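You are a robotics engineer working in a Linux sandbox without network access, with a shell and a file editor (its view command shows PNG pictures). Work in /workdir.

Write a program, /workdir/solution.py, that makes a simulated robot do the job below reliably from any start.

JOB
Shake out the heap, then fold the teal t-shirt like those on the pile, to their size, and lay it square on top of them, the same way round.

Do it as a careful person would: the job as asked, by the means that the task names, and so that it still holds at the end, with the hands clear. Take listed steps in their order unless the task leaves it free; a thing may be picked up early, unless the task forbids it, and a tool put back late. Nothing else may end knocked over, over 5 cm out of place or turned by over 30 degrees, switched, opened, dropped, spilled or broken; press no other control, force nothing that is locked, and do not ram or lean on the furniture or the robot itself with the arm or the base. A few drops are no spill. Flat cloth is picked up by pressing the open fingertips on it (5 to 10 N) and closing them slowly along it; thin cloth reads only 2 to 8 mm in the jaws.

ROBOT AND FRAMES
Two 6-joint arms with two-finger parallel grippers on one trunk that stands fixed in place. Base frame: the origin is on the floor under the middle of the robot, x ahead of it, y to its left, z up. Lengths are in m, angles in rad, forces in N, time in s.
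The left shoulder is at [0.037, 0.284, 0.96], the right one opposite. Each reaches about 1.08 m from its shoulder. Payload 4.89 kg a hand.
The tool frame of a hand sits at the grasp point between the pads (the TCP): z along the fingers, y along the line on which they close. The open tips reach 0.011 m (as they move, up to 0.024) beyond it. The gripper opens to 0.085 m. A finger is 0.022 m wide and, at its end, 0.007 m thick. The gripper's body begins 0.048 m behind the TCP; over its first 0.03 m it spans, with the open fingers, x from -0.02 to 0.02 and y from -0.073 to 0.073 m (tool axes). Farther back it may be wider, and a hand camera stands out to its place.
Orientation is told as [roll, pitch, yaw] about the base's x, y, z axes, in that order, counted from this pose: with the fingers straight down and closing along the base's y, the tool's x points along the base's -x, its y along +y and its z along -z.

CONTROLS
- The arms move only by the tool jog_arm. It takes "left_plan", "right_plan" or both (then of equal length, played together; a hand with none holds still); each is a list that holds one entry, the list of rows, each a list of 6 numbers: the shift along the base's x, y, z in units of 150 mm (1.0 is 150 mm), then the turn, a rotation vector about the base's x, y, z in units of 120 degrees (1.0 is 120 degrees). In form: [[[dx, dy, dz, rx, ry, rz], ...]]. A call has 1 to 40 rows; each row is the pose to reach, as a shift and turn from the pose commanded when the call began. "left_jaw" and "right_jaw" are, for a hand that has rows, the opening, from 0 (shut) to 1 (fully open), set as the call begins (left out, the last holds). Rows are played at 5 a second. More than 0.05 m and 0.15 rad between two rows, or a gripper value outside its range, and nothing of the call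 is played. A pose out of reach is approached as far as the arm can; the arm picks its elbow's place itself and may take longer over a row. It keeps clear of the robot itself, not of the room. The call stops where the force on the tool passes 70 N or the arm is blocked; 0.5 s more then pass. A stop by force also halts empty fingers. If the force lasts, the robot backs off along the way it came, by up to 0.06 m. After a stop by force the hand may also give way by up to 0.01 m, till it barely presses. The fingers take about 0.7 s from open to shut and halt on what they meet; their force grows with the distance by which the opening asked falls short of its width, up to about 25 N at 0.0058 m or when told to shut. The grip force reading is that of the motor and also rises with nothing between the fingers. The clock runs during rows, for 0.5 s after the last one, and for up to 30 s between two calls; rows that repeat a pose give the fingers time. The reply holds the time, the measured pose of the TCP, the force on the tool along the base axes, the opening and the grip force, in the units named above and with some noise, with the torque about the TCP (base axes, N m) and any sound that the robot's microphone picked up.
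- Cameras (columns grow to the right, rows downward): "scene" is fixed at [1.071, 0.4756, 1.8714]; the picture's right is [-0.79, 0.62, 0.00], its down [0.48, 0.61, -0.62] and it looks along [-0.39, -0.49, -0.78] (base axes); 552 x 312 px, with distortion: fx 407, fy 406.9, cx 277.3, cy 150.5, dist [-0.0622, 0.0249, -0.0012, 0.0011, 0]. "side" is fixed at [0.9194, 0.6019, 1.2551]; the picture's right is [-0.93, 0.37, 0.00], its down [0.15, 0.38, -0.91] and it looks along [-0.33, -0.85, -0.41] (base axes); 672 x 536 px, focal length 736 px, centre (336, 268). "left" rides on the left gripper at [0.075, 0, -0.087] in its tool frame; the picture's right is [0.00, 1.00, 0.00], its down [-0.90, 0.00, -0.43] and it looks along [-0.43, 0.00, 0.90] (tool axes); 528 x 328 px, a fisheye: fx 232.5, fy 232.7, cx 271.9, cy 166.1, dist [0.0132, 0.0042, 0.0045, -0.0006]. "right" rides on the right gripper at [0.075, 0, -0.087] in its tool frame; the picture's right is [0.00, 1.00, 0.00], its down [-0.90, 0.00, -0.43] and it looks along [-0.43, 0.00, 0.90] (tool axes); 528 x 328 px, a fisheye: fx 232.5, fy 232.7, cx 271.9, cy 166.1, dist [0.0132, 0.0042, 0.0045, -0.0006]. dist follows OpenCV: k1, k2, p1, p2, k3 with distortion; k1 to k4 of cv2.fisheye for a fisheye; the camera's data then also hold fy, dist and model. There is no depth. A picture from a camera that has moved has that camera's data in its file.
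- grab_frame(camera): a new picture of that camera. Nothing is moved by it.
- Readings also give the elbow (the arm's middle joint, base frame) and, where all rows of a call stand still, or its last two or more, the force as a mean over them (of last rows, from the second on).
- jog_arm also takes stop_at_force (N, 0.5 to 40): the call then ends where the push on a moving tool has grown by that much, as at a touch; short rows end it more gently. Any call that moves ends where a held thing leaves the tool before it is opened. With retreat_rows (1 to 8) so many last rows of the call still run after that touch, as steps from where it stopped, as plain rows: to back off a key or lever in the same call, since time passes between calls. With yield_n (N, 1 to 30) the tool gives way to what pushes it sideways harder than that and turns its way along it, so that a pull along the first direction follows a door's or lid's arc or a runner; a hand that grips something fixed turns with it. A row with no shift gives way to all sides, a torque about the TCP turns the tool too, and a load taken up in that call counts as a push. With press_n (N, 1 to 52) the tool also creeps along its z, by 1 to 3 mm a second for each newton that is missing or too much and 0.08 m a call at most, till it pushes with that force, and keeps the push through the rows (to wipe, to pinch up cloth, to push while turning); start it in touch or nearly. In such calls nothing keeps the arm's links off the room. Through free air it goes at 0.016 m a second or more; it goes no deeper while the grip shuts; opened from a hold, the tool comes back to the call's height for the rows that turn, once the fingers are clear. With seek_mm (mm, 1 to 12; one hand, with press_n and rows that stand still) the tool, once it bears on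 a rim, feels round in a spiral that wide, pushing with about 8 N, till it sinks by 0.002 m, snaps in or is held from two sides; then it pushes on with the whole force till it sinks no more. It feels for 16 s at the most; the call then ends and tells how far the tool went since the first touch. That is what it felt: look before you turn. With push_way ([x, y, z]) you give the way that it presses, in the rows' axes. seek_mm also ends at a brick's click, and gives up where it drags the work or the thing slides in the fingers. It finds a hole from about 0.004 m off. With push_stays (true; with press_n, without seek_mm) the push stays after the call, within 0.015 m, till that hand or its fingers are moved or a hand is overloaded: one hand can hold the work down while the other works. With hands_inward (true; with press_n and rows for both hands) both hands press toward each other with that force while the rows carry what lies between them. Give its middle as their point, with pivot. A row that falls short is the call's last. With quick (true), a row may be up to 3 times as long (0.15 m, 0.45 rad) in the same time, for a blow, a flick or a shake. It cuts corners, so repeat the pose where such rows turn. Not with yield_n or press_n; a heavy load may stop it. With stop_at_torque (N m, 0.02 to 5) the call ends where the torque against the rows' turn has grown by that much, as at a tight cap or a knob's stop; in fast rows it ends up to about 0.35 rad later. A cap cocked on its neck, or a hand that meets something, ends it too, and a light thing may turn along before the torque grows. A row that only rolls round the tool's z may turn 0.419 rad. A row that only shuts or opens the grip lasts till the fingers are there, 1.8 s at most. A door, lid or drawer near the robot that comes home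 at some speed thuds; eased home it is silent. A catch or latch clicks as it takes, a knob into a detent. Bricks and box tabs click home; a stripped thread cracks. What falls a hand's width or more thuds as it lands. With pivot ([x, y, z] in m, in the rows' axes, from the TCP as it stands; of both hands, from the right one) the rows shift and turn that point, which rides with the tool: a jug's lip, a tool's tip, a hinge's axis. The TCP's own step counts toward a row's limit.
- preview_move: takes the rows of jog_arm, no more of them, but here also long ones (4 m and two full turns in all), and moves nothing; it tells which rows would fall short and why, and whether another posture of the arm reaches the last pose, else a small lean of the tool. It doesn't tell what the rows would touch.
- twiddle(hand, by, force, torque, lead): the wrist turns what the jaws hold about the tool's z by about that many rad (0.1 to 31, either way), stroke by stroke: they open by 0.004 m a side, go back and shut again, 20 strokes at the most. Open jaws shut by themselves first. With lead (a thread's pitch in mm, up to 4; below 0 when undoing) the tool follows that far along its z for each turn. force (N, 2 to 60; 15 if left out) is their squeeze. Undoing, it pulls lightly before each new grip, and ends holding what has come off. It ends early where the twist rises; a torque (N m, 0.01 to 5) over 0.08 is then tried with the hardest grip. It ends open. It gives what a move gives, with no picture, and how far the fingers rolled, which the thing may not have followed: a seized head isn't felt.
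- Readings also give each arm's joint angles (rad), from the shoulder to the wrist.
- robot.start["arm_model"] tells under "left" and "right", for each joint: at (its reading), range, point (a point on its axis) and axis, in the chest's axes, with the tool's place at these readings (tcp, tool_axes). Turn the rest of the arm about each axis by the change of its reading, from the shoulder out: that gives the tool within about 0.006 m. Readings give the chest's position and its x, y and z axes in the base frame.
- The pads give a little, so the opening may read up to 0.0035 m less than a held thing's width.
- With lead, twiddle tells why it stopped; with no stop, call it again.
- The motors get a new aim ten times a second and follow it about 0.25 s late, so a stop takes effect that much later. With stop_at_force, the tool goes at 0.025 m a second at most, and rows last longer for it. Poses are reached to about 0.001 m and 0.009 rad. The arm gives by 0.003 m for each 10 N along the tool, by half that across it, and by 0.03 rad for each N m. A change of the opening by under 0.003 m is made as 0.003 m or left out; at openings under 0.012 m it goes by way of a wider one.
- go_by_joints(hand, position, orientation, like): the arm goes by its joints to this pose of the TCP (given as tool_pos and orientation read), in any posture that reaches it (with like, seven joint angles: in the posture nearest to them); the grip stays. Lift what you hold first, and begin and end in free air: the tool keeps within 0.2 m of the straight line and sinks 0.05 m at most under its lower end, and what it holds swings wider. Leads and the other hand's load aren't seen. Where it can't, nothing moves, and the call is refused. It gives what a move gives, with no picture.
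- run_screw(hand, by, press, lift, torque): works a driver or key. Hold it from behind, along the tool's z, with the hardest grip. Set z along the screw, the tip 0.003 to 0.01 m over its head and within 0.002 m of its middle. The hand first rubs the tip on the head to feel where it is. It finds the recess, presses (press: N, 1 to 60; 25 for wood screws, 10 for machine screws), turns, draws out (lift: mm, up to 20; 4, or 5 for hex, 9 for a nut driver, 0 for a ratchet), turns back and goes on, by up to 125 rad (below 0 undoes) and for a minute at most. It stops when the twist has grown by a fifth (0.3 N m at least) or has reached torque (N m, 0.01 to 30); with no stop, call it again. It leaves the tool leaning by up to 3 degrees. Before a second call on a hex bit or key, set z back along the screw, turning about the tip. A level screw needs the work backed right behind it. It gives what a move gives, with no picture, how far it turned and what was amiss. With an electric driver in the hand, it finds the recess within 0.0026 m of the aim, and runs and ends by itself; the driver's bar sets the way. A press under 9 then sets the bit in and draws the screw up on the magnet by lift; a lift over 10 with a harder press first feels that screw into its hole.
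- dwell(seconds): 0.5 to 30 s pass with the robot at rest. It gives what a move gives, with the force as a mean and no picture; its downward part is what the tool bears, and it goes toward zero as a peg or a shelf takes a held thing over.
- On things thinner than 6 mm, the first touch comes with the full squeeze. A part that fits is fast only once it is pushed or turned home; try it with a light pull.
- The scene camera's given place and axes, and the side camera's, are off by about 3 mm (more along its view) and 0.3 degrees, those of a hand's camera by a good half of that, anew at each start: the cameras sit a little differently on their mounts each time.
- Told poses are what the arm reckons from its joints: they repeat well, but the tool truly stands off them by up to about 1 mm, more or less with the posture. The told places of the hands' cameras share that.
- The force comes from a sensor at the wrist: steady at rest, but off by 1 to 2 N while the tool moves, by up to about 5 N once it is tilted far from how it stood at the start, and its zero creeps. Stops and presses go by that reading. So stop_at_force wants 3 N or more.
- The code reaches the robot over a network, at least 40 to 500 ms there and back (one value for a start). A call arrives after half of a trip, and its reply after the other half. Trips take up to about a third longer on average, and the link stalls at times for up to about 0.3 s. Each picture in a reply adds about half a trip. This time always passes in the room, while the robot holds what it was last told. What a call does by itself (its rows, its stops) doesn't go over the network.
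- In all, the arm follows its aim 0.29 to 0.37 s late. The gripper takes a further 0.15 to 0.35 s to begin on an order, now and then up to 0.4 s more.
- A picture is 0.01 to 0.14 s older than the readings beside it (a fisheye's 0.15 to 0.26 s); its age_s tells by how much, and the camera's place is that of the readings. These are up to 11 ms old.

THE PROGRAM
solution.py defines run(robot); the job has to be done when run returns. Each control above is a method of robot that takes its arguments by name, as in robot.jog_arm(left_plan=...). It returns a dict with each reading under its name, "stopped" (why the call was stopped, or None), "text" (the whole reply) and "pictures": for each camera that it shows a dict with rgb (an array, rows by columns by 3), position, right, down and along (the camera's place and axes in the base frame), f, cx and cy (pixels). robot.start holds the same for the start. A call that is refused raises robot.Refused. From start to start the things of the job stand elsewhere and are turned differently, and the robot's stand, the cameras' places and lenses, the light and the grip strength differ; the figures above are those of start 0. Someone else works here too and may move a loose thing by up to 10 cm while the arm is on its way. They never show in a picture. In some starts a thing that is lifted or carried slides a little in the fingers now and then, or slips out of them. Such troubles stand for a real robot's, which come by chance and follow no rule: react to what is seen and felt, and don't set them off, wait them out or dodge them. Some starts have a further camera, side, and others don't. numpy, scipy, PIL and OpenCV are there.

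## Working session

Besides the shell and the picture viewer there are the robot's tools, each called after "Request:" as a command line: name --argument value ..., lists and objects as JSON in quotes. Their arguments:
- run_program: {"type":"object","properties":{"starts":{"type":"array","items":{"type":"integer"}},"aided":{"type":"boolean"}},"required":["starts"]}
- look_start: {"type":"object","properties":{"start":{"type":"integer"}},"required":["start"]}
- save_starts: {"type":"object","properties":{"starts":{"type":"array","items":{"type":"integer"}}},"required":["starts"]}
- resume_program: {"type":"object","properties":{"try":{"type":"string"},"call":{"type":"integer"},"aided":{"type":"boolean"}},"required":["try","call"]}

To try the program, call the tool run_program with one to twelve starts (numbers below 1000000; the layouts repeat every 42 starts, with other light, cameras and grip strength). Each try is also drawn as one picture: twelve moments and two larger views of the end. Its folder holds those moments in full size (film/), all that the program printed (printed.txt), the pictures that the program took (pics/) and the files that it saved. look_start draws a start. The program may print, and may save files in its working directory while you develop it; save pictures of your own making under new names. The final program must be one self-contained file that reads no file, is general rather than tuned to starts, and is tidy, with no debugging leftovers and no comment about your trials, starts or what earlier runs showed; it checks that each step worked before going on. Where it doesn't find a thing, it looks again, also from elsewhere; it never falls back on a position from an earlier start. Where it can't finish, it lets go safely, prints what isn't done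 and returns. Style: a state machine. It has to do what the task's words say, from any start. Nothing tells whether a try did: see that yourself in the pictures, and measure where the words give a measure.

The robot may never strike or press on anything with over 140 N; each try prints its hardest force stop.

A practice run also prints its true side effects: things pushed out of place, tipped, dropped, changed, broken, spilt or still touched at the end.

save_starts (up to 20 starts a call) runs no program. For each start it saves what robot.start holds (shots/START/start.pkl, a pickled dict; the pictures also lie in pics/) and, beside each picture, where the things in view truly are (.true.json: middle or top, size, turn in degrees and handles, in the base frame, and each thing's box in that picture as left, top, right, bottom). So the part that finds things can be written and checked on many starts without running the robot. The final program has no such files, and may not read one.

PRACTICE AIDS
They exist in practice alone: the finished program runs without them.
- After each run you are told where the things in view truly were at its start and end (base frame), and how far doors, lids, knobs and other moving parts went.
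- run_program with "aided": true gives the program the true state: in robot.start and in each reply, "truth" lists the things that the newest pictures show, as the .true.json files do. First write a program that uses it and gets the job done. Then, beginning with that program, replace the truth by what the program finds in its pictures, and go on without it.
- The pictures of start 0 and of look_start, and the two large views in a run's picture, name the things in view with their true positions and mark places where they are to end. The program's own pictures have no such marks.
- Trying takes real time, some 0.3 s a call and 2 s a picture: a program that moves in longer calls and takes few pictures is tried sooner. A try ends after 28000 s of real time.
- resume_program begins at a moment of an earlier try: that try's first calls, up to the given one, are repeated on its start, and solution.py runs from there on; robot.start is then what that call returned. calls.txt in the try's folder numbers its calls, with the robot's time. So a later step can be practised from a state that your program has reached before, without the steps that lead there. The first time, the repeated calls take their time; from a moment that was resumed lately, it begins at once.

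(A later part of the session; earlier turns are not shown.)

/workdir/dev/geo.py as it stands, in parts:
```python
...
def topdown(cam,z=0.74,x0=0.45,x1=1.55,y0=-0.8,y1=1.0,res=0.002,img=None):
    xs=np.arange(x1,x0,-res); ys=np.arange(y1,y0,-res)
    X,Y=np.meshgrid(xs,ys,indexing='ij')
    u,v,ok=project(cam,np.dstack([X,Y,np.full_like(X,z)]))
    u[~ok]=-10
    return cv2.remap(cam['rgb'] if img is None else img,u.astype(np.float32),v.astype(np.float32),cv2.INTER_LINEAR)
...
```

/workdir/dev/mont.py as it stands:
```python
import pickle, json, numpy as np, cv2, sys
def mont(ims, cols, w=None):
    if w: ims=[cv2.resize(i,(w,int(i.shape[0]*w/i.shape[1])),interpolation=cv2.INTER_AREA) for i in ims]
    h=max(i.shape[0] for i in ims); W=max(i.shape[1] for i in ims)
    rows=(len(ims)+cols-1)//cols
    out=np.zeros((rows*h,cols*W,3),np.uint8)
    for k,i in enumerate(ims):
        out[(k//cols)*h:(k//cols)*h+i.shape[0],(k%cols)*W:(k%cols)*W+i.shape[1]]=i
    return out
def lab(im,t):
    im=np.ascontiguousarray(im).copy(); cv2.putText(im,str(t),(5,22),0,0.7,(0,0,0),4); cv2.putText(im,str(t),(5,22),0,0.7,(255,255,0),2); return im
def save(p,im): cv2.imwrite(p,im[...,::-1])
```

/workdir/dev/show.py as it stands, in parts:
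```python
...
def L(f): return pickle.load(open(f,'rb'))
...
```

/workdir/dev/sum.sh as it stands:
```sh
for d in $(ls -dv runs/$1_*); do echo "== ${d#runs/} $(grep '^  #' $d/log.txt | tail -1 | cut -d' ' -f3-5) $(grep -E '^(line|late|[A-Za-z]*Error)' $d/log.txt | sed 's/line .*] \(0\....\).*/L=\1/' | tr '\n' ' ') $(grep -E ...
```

Request:
run_program --starts '[0,1,2,3,4,5,6,7,8,9,10,11]' --aided true

```text
start 0: the program ran to its end; ended at 64 s after 26 calls; force stops 0; side effects: none; picture: runs/007_start0/film.png
truly, at the start (base frame, m): teal t-shirt middle [0.796, -0.017, 0.77], its own corners (two of the hem, then the upper outer ends) [[0.725, -0.025, 0.742], [0.78, -0.019, 0.741], [0.832, -0.119, 0.741], [0.736, 0.058, 0.741]], the middle of its top edge [0.883, -0.044, 0.744], 20% lying open; folded orange t-shirt middle [0.897, -0.364, 0.771], turned -96.0 degrees; folded blue t-shirt middle [0.907, -0.367, 0.75], turned -99.0 degrees
truly, at the end (base frame, m): teal t-shirt middle [0.772, 0.505, 0.772], its own corners (two of the hem, then the upper outer ends) [[0.765, 0.398, 0.742], [0.82, 0.438, 0.742], [0.711, 0.43, 0.741], [0.726, 0.546, 0.765]], the middle of its top edge [0.805, 0.478, 0.746], 19% lying open

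start 1: the program ran to its end; ended at 172 s after 77 calls; force stops 0; side effects: none; picture: runs/007_start1/film.png
truly, at the start (base frame, m): teal t-shirt middle [0.778, -0.043, 0.77], its own corners (two of the hem, then the upper outer ends) [[0.849, -0.035, 0.742], [0.794, -0.041, 0.741], [0.742, 0.059, 0.741], [0.838, -0.118, 0.741]], the middle of its top edge [0.691, -0.016, 0.744], 20% lying open; folded orange t-shirt middle [0.819, -0.297, 0.771], turned -119.0 degrees
truly, at the end (base frame, m): teal t-shirt middle [0.724, 0.106, 0.753], its own corners (two of the hem, then the upper outer ends) [[0.708, -0.034, 0.76], [0.622, -0.058, 0.746], [0.77, 0.216, 0.775], [0.692, 0.258, 0.75]], the middle of its top edge [0.759, 0.276, 0.742], 33% lying open

start 2: the program ran to its end; ended at 144 s after 71 calls; force stops 0; side effects: none; picture: runs/007_start2/film.png
truly, at the start (base frame, m): teal t-shirt middle [0.796, -0.017, 0.77], its own corners (two of the hem, then the upper outer ends) [[0.725, -0.025, 0.742], [0.78, -0.019, 0.741], [0.832, -0.119, 0.741], [0.736, 0.058, 0.741]], the middle of its top edge [0.883, -0.044, 0.744], 20% lying open
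truly, at the end (base frame, m): teal t-shirt middle [0.707, -0.07, 0.742], its own corners (two of the hem, then the upper outer ends) [[0.976, -0.073, 0.765], [0.693, -0.128, 0.76], [0.567, -0.097, 0.665], [0.629, -0.081, 0.742]], the middle of its top edge [0.583, 0.028, 0.699], 33% lying open

start 3: the program ran to its end; ended at 177 s after 86 calls; force stops 0; side effects: none; picture: runs/007_start3/film.png
truly, at the start (base frame, m): teal t-shirt middle [0.778, -0.043, 0.77], its own corners (two of the hem, then the upper outer ends) [[0.849, -0.035, 0.742], [0.794, -0.041, 0.741], [0.742, 0.059, 0.741], [0.838, -0.118, 0.741]], the middle of its top edge [0.691, -0.016, 0.744], 20% lying open
truly, at the end (base frame, m): teal t-shirt middle [0.936, -0.29, 0.797], its own corners (two of the hem, then the upper outer ends) [[0.99, -0.195, 0.795], [0.834, -0.237, 0.793], [0.991, -0.304, 0.803], [1.094, -0.196, 0.746]], the middle of its top edge [0.97, -0.314, 0.783], 30% lying open; folded orange t-shirt middle [0.892, -0.287, 0.771], turned -71.0 degrees; folded blue t-shirt middle [0.901, -0.277, 0.75], turned -74.0 degrees

start 4: the program ran to its end; ended at 149 s after 55 calls; force stops 0; side effects: none; picture: runs/007_start4/film.png
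truly, at the start (base frame, m): teal t-shirt middle [0.796, -0.017, 0.77], its own corners (two of the hem, then the upper outer ends) [[0.725, -0.025, 0.742], [0.78, -0.018, 0.741], [0.832, -0.119, 0.741], [0.736, 0.058, 0.741]], the middle of its top edge [0.883, -0.044, 0.744], 20% lying open; folded orange t-shirt middle [0.861, -0.288, 0.771], turned -55.0 degrees; folded blue t-shirt middle [0.865, -0.282, 0.75], turned -58.0 degrees
truly, at the end (base frame, m): teal t-shirt middle [0.679, -0.085, 0.727], its own corners (two of the hem, then the upper outer ends) [[0.664, -0.123, 0.754], [0.848, -0.076, 0.753], [0.62, -0.14, 0.745], [0.585, -0.126, 0.58]], the middle of its top edge [0.568, -0.031, 0.67], 36% lying open

start 5: the program ran to its end; ended at 60 s after 26 calls; force stops 0; side effects: none; picture: runs/007_start5/film.png
truly, at the start (base frame, m): teal t-shirt middle [0.796, -0.017, 0.77], its own corners (two of the hem, then the upper outer ends) [[0.725, -0.025, 0.742], [0.78, -0.019, 0.741], [0.832, -0.119, 0.741], [0.736, 0.058, 0.741]], the middle of its top edge [0.883, -0.044, 0.744], 20% lying open; folded orange t-shirt middle [0.946, -0.296, 0.771], turned -80.0 degrees; folded blue t-shirt middle [0.957, -0.284, 0.75], turned -83.0 degrees
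truly, at the end (base frame, m): teal t-shirt middle [0.774, 0.506, 0.771], its own corners (two of the hem, then the upper outer ends) [[0.761, 0.403, 0.742], [0.816, 0.428, 0.741], [0.723, 0.431, 0.741], [0.732, 0.547, 0.755]], the middle of its top edge [0.815, 0.467, 0.747], 18% lying open

start 6: the program ran to its end; ended at 67 s after 26 calls; force stops 0; side effects: none; picture: runs/007_start6/film.png
truly, at the start (base frame, m): teal t-shirt middle [0.796, -0.017, 0.77], its own corners (two of the hem, then the upper outer ends) [[0.725, -0.025, 0.742], [0.78, -0.019, 0.741], [0.832, -0.119, 0.741], [0.736, 0.058, 0.741]], the middle of its top edge [0.883, -0.044, 0.744], 20% lying open; folded orange t-shirt middle [0.742, -0.305, 0.771], turned -89.0 degrees; folded blue t-shirt middle [0.752, -0.302, 0.75], turned -92.0 degrees
truly, at the end (base frame, m): teal t-shirt middle [0.773, 0.504, 0.772], its own corners (two of the hem, then the upper outer ends) [[0.755, 0.409, 0.742], [0.823, 0.442, 0.741], [0.708, 0.431, 0.741], [0.725, 0.547, 0.761]], the middle of its top edge [0.803, 0.466, 0.746], 19% lying open

start 7: the program ran to its end; ended at 157 s after 70 calls; force stops 0; side effects: none; picture: runs/007_start7/film.png
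truly, at the start (base frame, m): teal t-shirt middle [0.796, -0.017, 0.77], its own corners (two of the hem, then the upper outer ends) [[0.725, -0.025, 0.742], [0.78, -0.018, 0.741], [0.832, -0.119, 0.741], [0.736, 0.058, 0.741]], the middle of its top edge [0.883, -0.044, 0.744], 20% lying open; folded orange t-shirt middle [0.977, -0.318, 0.771], turned -67.0 degrees; folded blue t-shirt middle [0.985, -0.311, 0.75], turned -69.0 degrees
truly, at the end (base frame, m): teal t-shirt middle [0.826, 0.119, 0.745], its own corners (two of the hem, then the upper outer ends) [[0.708, -0.102, 0.743], [0.846, -0.095, 0.759], [0.779, 0.227, 0.751], [0.629, 0.243, 0.748]], the middle of its top edge [0.884, 0.31, 0.742], 69% lying open

start 8: the program ran to its end; ended at 161 s after 64 calls; force stops 0; side effects: none; picture: runs/007_start8/film.png
truly, at the start (base frame, m): teal t-shirt middle [0.778, -0.043, 0.77], its own corners (two of the hem, then the upper outer ends) [[0.849, -0.035, 0.742], [0.794, -0.041, 0.741], [0.742, 0.059, 0.741], [0.838, -0.118, 0.741]], the middle of its top edge [0.691, -0.016, 0.744], 20% lying open; folded orange t-shirt middle [0.795, -0.299, 0.771], turned -77.0 degrees; folded blue t-shirt middle [0.805, -0.287, 0.75], turned -79.0 degrees
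truly, at the end (base frame, m): teal t-shirt middle [0.733, 0.13, 0.749], its own corners (two of the hem, then the upper outer ends) [[0.709, 0.321, 0.769], [0.749, 0.309, 0.752], [0.687, 0.023, 0.759], [0.778, 0.02, 0.761]], the middle of its top edge [0.752, -0.067, 0.742], 48% lying open

start 9: the program ran to its end; ended at 152 s after 71 calls; force stops 0; side effects: none; picture: runs/007_start9/film.png
truly, at the start (base frame, m): teal t-shirt middle [0.796, -0.017, 0.77], its own corners (two of the hem, then the upper outer ends) [[0.725, -0.025, 0.742], [0.78, -0.018, 0.741], [0.832, -0.119, 0.741], [0.736, 0.058, 0.741]], the middle of its top edge [0.883, -0.044, 0.744], 20% lying open
truly, at the end (base frame, m): teal t-shirt middle [0.845, 0.05, 0.754], its own corners (two of the hem, then the upper outer ends) [[0.871, -0.094, 0.774], [0.881, -0.068, 0.773], [0.668, -0.013, 0.747], [0.783, 0.207, 0.759]], the middle of its top edge [0.808, 0.206, 0.742], 43% lying open

start 10: the program ran to its end; ended at 134 s after 55 calls; force stops 0; side effects: none; picture: runs/007_start10/film.png
truly, at the start (base frame, m): teal t-shirt middle [0.796, -0.017, 0.77], its own corners (two of the hem, then the upper outer ends) [[0.725, -0.025, 0.742], [0.78, -0.019, 0.741], [0.832, -0.119, 0.741], [0.736, 0.058, 0.741]], the middle of its top edge [0.883, -0.044, 0.744], 20% lying open; folded orange t-shirt middle [0.874, -0.294, 0.771], turned -104.0 degrees; folded blue t-shirt middle [0.884, -0.294, 0.75], turned -107.0 degrees
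truly, at the end (base frame, m): teal t-shirt middle [0.866, 0.221, 0.757], its own corners (two of the hem, then the upper outer ends) [[0.895, 0.338, 0.757], [0.847, 0.346, 0.743], [0.813, 0.311, 0.748], [0.788, 0.029, 0.752]], the middle of its top edge [0.833, 0.134, 0.742], 30% lying open

start 11: the program ran to its end; ended at 150 s after 70 calls; force stops 0; side effects: none; picture: runs/007_start11/film.png
truly, at the start (base frame, m): teal t-shirt middle [0.778, -0.043, 0.77], its own corners (two of the hem, then the upper outer ends) [[0.849, -0.035, 0.742], [0.794, -0.041, 0.741], [0.742, 0.059, 0.741], [0.838, -0.118, 0.741]], the middle of its top edge [0.691, -0.016, 0.744], 20% lying open
truly, at the end (base frame, m): teal t-shirt middle [0.8, 0.105, 0.745], its own corners (two of the hem, then the upper outer ends) [[0.676, -0.125, 0.742], [0.869, -0.09, 0.749], [0.793, 0.221, 0.751], [0.582, 0.223, 0.739]], the middle of its top edge [0.836, 0.298, 0.742], 76% lying open
```

```bash
cd /workdir; bash dev/sum.sh 007
```

```text
== 007_start0 #25 t=63.5 real=667 L=0.189 L=0.184 L=0.184 TypeError: 'NoneType' object is not subscriptable   stops=0 astray=0
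== 007_start1 #75 t=171.3 real=2280 L=0.426 late  diag 0.61 fold1 0.69 fold1 0.62 fold1 0.6 fold2 0.33  stops=0 astray=0
== 007_start2 #69 t=143.2 real=1395 L=0.655  diag 0.31 fold1 0.31 fold1 0.33 fold1 0.33  stops=2 astray=4
== 007_start3 #84 t=176.6 real=2328 L=0.255 L=0.340 L=0.424  diag 0.57 fold1 0.69 fold2 0.44 half 0.29  stops=0 astray=0
== 007_start4 #53 t=148.4 real=2077 L=0.308 L=0.343 L=0.251 late  diag 0.56 fold1 0.36  stops=0 astray=1
== 007_start5 #25 t=60.1 real=667 L=0.188 L=0.180 L=0.179 TypeError: 'NoneType' object is not subscriptable   stops=1 astray=0
== 007_start6 #25 t=65.9 real=701 L=0.186 L=0.180 L=0.180 TypeError: 'NoneType' object is not subscriptable   stops=0 astray=0
== 007_start7 #68 t=156.3 real=2262 L=0.189 L=0.329 L=0.332 late  diag 0.43 fold1 0.52 fold1 0.69  stops=0 astray=0
== 007_start8 #62 t=160.2 real=2221 L=0.288 L=0.290 L=0.326 late  diag 0.35 fold1 0.73 fold2 0.48  stops=0 astray=0
== 007_start9 #69 t=151.7 real=2237 L=0.193 L=0.349 L=0.270 late  diag 0.29 fold1 0.45 fold1 0.43  stops=0 astray=0
== 007_start10 #53 t=132.9 real=2170 L=0.145 L=0.190 L=0.287 late  diag 0.38 fold1 0.3  stops=1 astray=0
== 007_start11 #68 t=150.3 real=2019 L=0.319 L=0.318 L=0.316 late  diag 0.45 fold1 0.5 fold1 0.76  stops=0 astray=0
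```

```bash
cd /workdir; cat >> dev/show.py <<'E'
def sheet(run,starts,pat,cols,res=0.0025,out='view/t.png',box=(1.1,0.55,-0.2,0.6),pad=True):
    ims=[]
    for i in starts:
        fs=[f for f in sorted(glob.glob(f'runs/{run}_start{i}/snap_*')) if __import__('re').search(pat,f.split('/')[-1])]
        row=[]
        for f in fs:
            P=L(f); x1,x0,y0,y1=box
            im=topdown(P,0.745,x0,x1,y0,y1,res)
            for t in P.get('truth') or []:
                if 'teal' in t['name']:
                    for k,c in enumerate(t['own_corners']+[t['neck']]):
                        q=(int((y1-c[1])/res),int((x1-c[0])/res)); cv2.circle(im,q,2,(255,0,0),-1); cv2.putText(im,'hHsSn'[k],q,0,0.45,(255,0,0),1)
            cv2.putText(im,f"{i} {f.split('/')[-1][6:8]} {f.split('_')[-1][:-4]}",(3,14),0,0.5,(255,255,0),1); row.append(im)
        if pad and row: row=row[:cols]+[row[0]*0]*(cols-len(row))
        ims+=row
    save(out,mont(ims,cols))
E
python3 - <<'E'
exec(open('dev/show.py').read())
sheet('007',[0,3,4,7,8,9,10,11],'right_line|left_diag',4,0.002,box=(1.0,0.58,-0.15,0.62))
E
```

```text
(no output)
```

View /workdir/view/t.png

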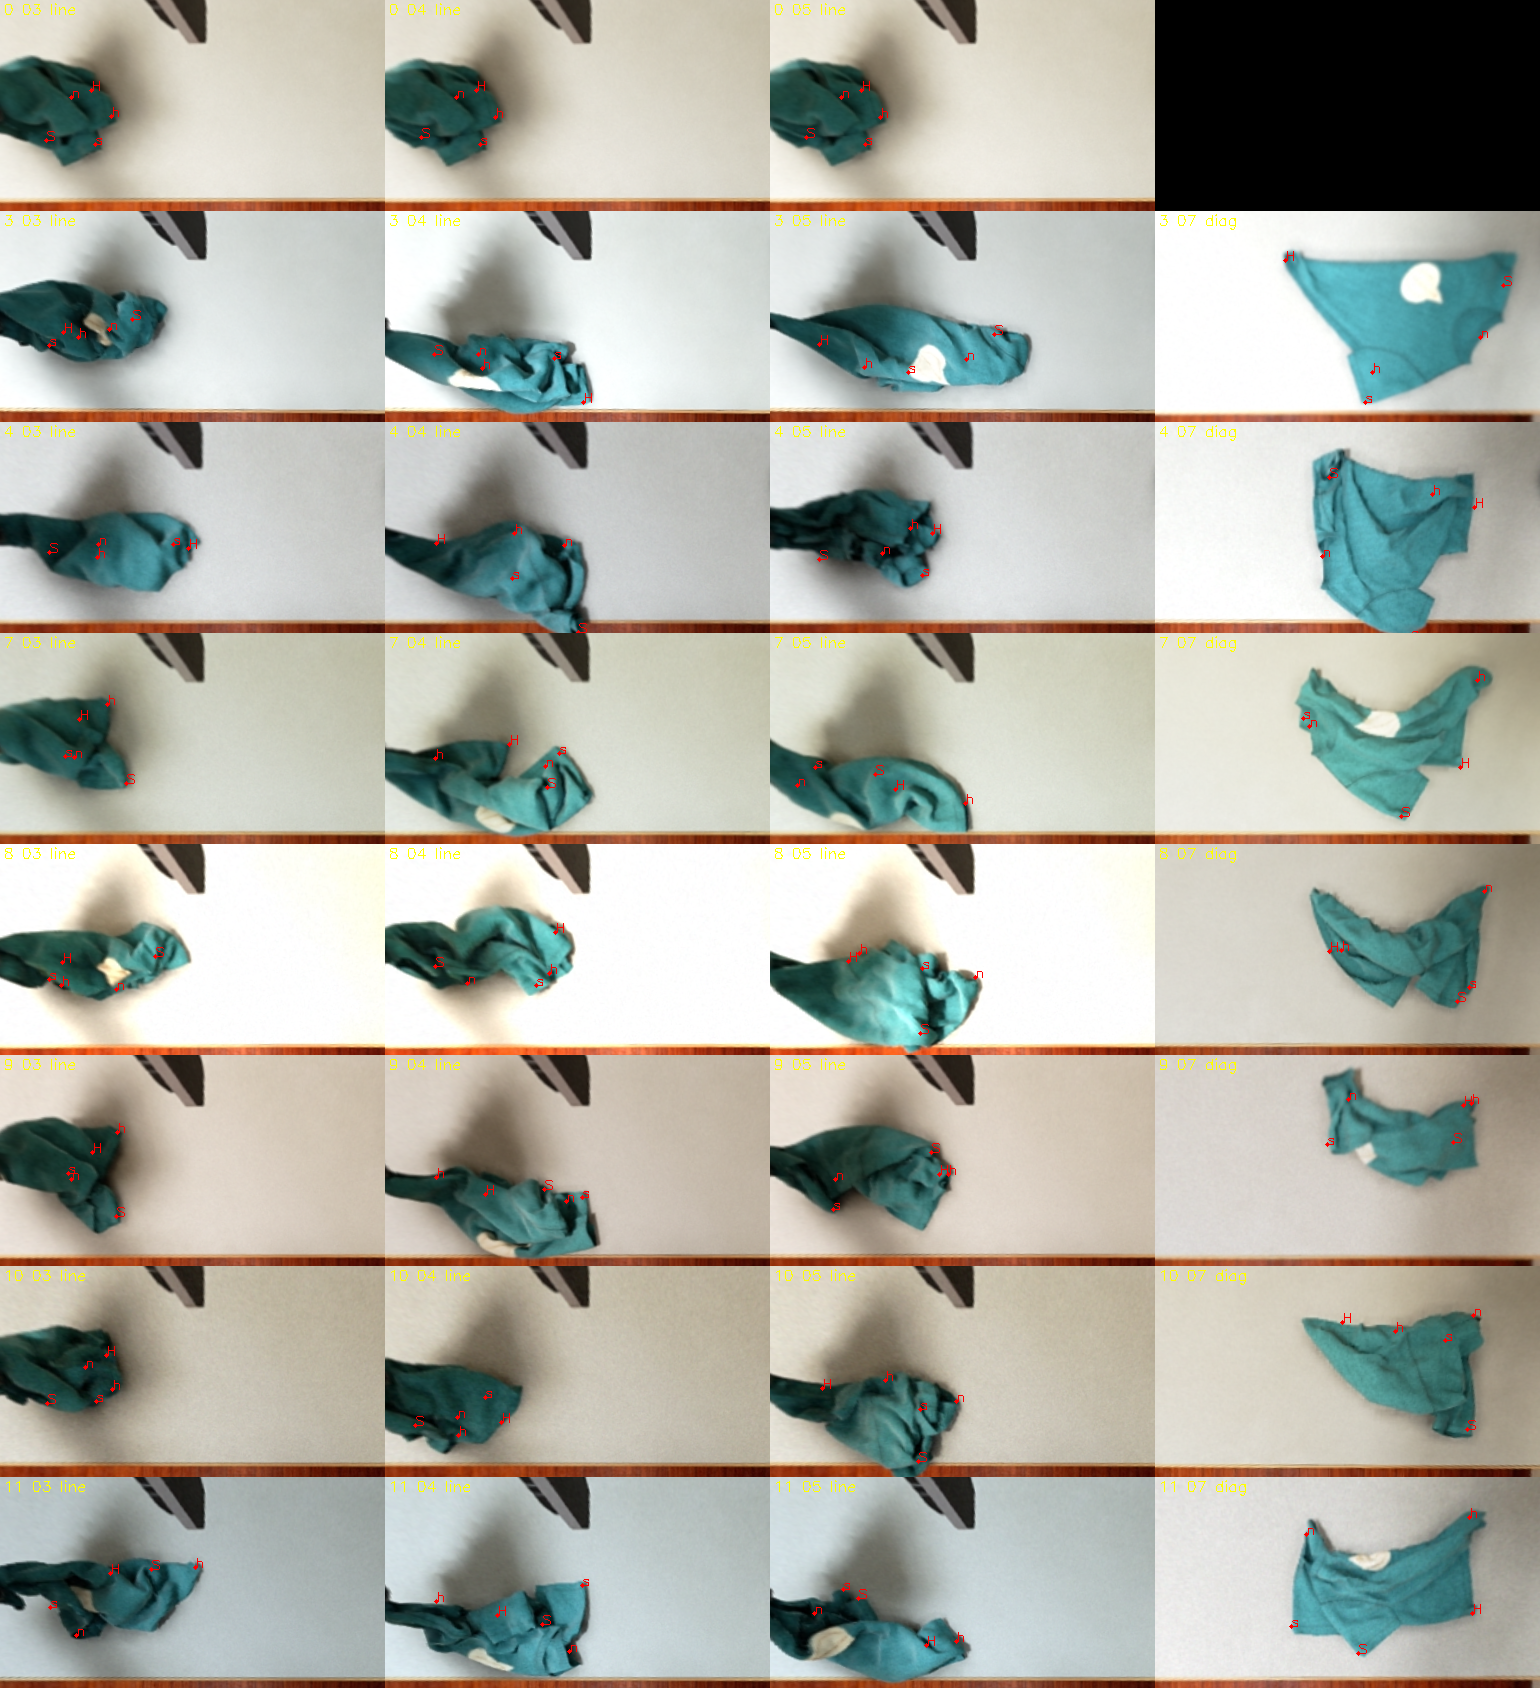

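```bash
cd /workdir; python3 - <<'E'
exec(open('dev/show.py').read())
sheet('007',[1,3,7,8,11],'left_(diag|fold|half)',5,0.0017,box=(1.06,0.56,-0.2,0.45))
E
cut -c1-170 runs/007_start0/log.txt | head -24; grep -h STOP runs/007*/log.txt | cut -c1-330
```

```text
{'first': 'truth', 'mode': 'E', 'w': 0.047, 'shake': 'x', 'foldlean': 0.0, 'half': 0.088, 'deep': 0.008}
  #1 t=1.6 real=2 n=4 l:[0.68 0.12 1.1 ] w=85.1 F=[0.7, 0.8, 0.8] r:[ 0.68  -0.28   1.099] w=85.1 F=[-0.1, -0.4, -0.4]  
  snap 1 left heap [[0.725, -0.025, 0.742], [0.78, -0.019, 0.741], [0.832, -0.119, 0.741], [0.736, 0.058, 0.741]] [0.883, -0.044, 0.744] 0.2 0.838
  snap 2 right heap [[0.725, -0.025, 0.742], [0.78, -0.019, 0.741], [0.832, -0.119, 0.741], [0.736, 0.058, 0.741]] [0.883, -0.044, 0.744] 0.2 0.838
  #4 t=5.2 real=25 n=9 left_jaw l:[0.745 0.047 0.747] w=40.9 F=[-0.9, 0.5, 3.2]  
  #5 t=6.7 real=64 n=3 press_n l:[0.745 0.047 0.746] w=40.9 F=[-0.6, 1.0, 5.8]  
  #6 t=9.2 real=132 n=1 press_n left_jaw l:[0.745 0.047 0.748] w=7.6 F=[0.1, -0.4, 6.8]  
  #7 t=12.6 real=212 n=12 l:[0.68  0.06  1.267] w=6.8 F=[-0.2, 0.4, -0.2] r:[ 0.66 -0.28  1.1 ] w=85.1 F=[-0.4, 0.0, -0.1]  
  #8 t=15.1 real=288 n=8 quick l:[0.68  0.06  1.266] w=6.8 F=[0.7, 0.3, -0.7]  
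  #9 t=20.0 real=427 n=15 right_jaw l:[0.74  0.521 0.826] w=6.8 F=[-0.6, 0.4, 0.3] r:[0.68  0.02  1.081] w=85.1 F=[-0.6, 0.3, -0.1]  
  snap 3 right line [[0.766, 0.397, 0.742], [0.82, 0.438, 0.741], [0.711, 0.429, 0.741], [0.719, 0.527, 0.814]] [0.804, 0.478, 0.746] 0.18 0.855
line [0.848 0.647] [0.554 0.833] 0.18934465928565372
  #11 t=22.1 real=475 n=1 left_jaw l:[0.74  0.521 0.826] w=39.6 F=[-0.6, 0.2, 0.3]  
  #12 t=26.2 real=530 n=11 left_jaw l:[0.841 0.636 0.743] w=39.6 F=[-0.3, -0.3, 0.5] r:[ 0.66 -0.28  1.1 ] w=85.1 F=[-0.7, 0.0, 0.1]  
  #13 t=27.7 real=533 n=3 press_n l:[0.841 0.636 0.738] w=39.6 F=[0.0, -0.7, 5.9]  
  #14 t=30.1 real=537 n=1 press_n left_jaw l:[0.841 0.636 0.74 ] w=0.0 F=[-1.2, 0.2, 5.6]  
  #15 t=34.8 real=545 n=19 l:[0.679 0.06  1.267] w=0.0 F=[1.0, 0.6, 0.6] r:[ 0.66 -0.28  1.1 ] w=85.1 F=[-0.7, 0.3, 0.0]  
  #16 t=37.4 real=549 n=8 quick l:[0.679 0.06  1.267] w=0.0 F=[0.1, 0.0, 0.2]  
  #17 t=42.3 real=567 n=15 right_jaw l:[0.741 0.519 0.828] w=0.0 F=[0.2, 0.4, -0.3] r:[0.68 0.02 1.08] w=85.1 F=[-0.5, 0.1, 0.0]  
  snap 4 right line [[0.765, 0.398, 0.742], [0.82, 0.438, 0.742], [0.711, 0.43, 0.741], [0.726, 0.546, 0.765]] [0.805, 0.478, 0.746] 0.18 0.839
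line [0.841 0.647] [0.59  0.807] 0.18484167399275714
  #19 t=45.6 real=607 n=1 left_jaw l:[0.74  0.52  0.828] w=40.0 F=[-0.5, 0.4, 0.2]  
  #20 t=48.5 real=642 n=10 left_jaw l:[0.833 0.636 0.744] w=40.0 F=[-0.2, 0.9, -0.2] r:[ 0.659 -0.28   1.1  ] w=85.1 F=[-0.3, 0.8, 0.1]  
  #21 t=50.0 real=645 n=3 press_n l:[0.833 0.636 0.739] w=40.0 F=[-0.9, -0.6, 5.4]  
  #44 t=112.6 real=1853 n=3 stop_at_force l:[0.5   0.316 1.077] w=5.3 F=[-0.1, -2.6, -0.2] r:[0.498 0.024 1.146] w=2.8 F=[-0.1, 2.5, -0.9]  STOP stopped in row 3 (right hand): the force on the tool changed by as much as was asked; the 
  #44 t=96.1 real=1180 n=5 stop_at_force l:[0.503 0.123 1.146] w=0.0 F=[0.2, -0.1, 0.2] r:[0.496 0.022 1.087] w=0.0 F=[0.3, 0.2, 0.3] ('ASTRAY', ['left', 'right'], [array([0.5  , 0.221, 1.15 ]), array([ 0.5  , -0.081,  1.08 ])]) STOP stopped in row 1 (left hand): the force on the tool changed by as much as was asked (hand 
  #60 t=125.0 real=1305 n=6 stop_at_force l:[0.501 0.125 1.15 ] w=0.0 F=[0.8, 1.9, 0.5] r:[0.499 0.019 1.083] w=0.0 F=[-0.3, -1.3, 0.1] ('ASTRAY', ['left', 'right'], [array([0.5  , 0.221, 1.15 ]), array([ 0.5  , -0.081,  1.08 ])]) STOP stopped in row 1 (left hand): the force on the tool changed by as much as was asked (hand 
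  #22 t=48.1 real=640 n=1 press_n left_jaw l:[0.826 0.634 0.74 ] w=0.0 F=[0.0, 0.0, 1.4]  STOP stopped in row 1 (left hand): the held thing left the tool; the commanded pose is now the 
```

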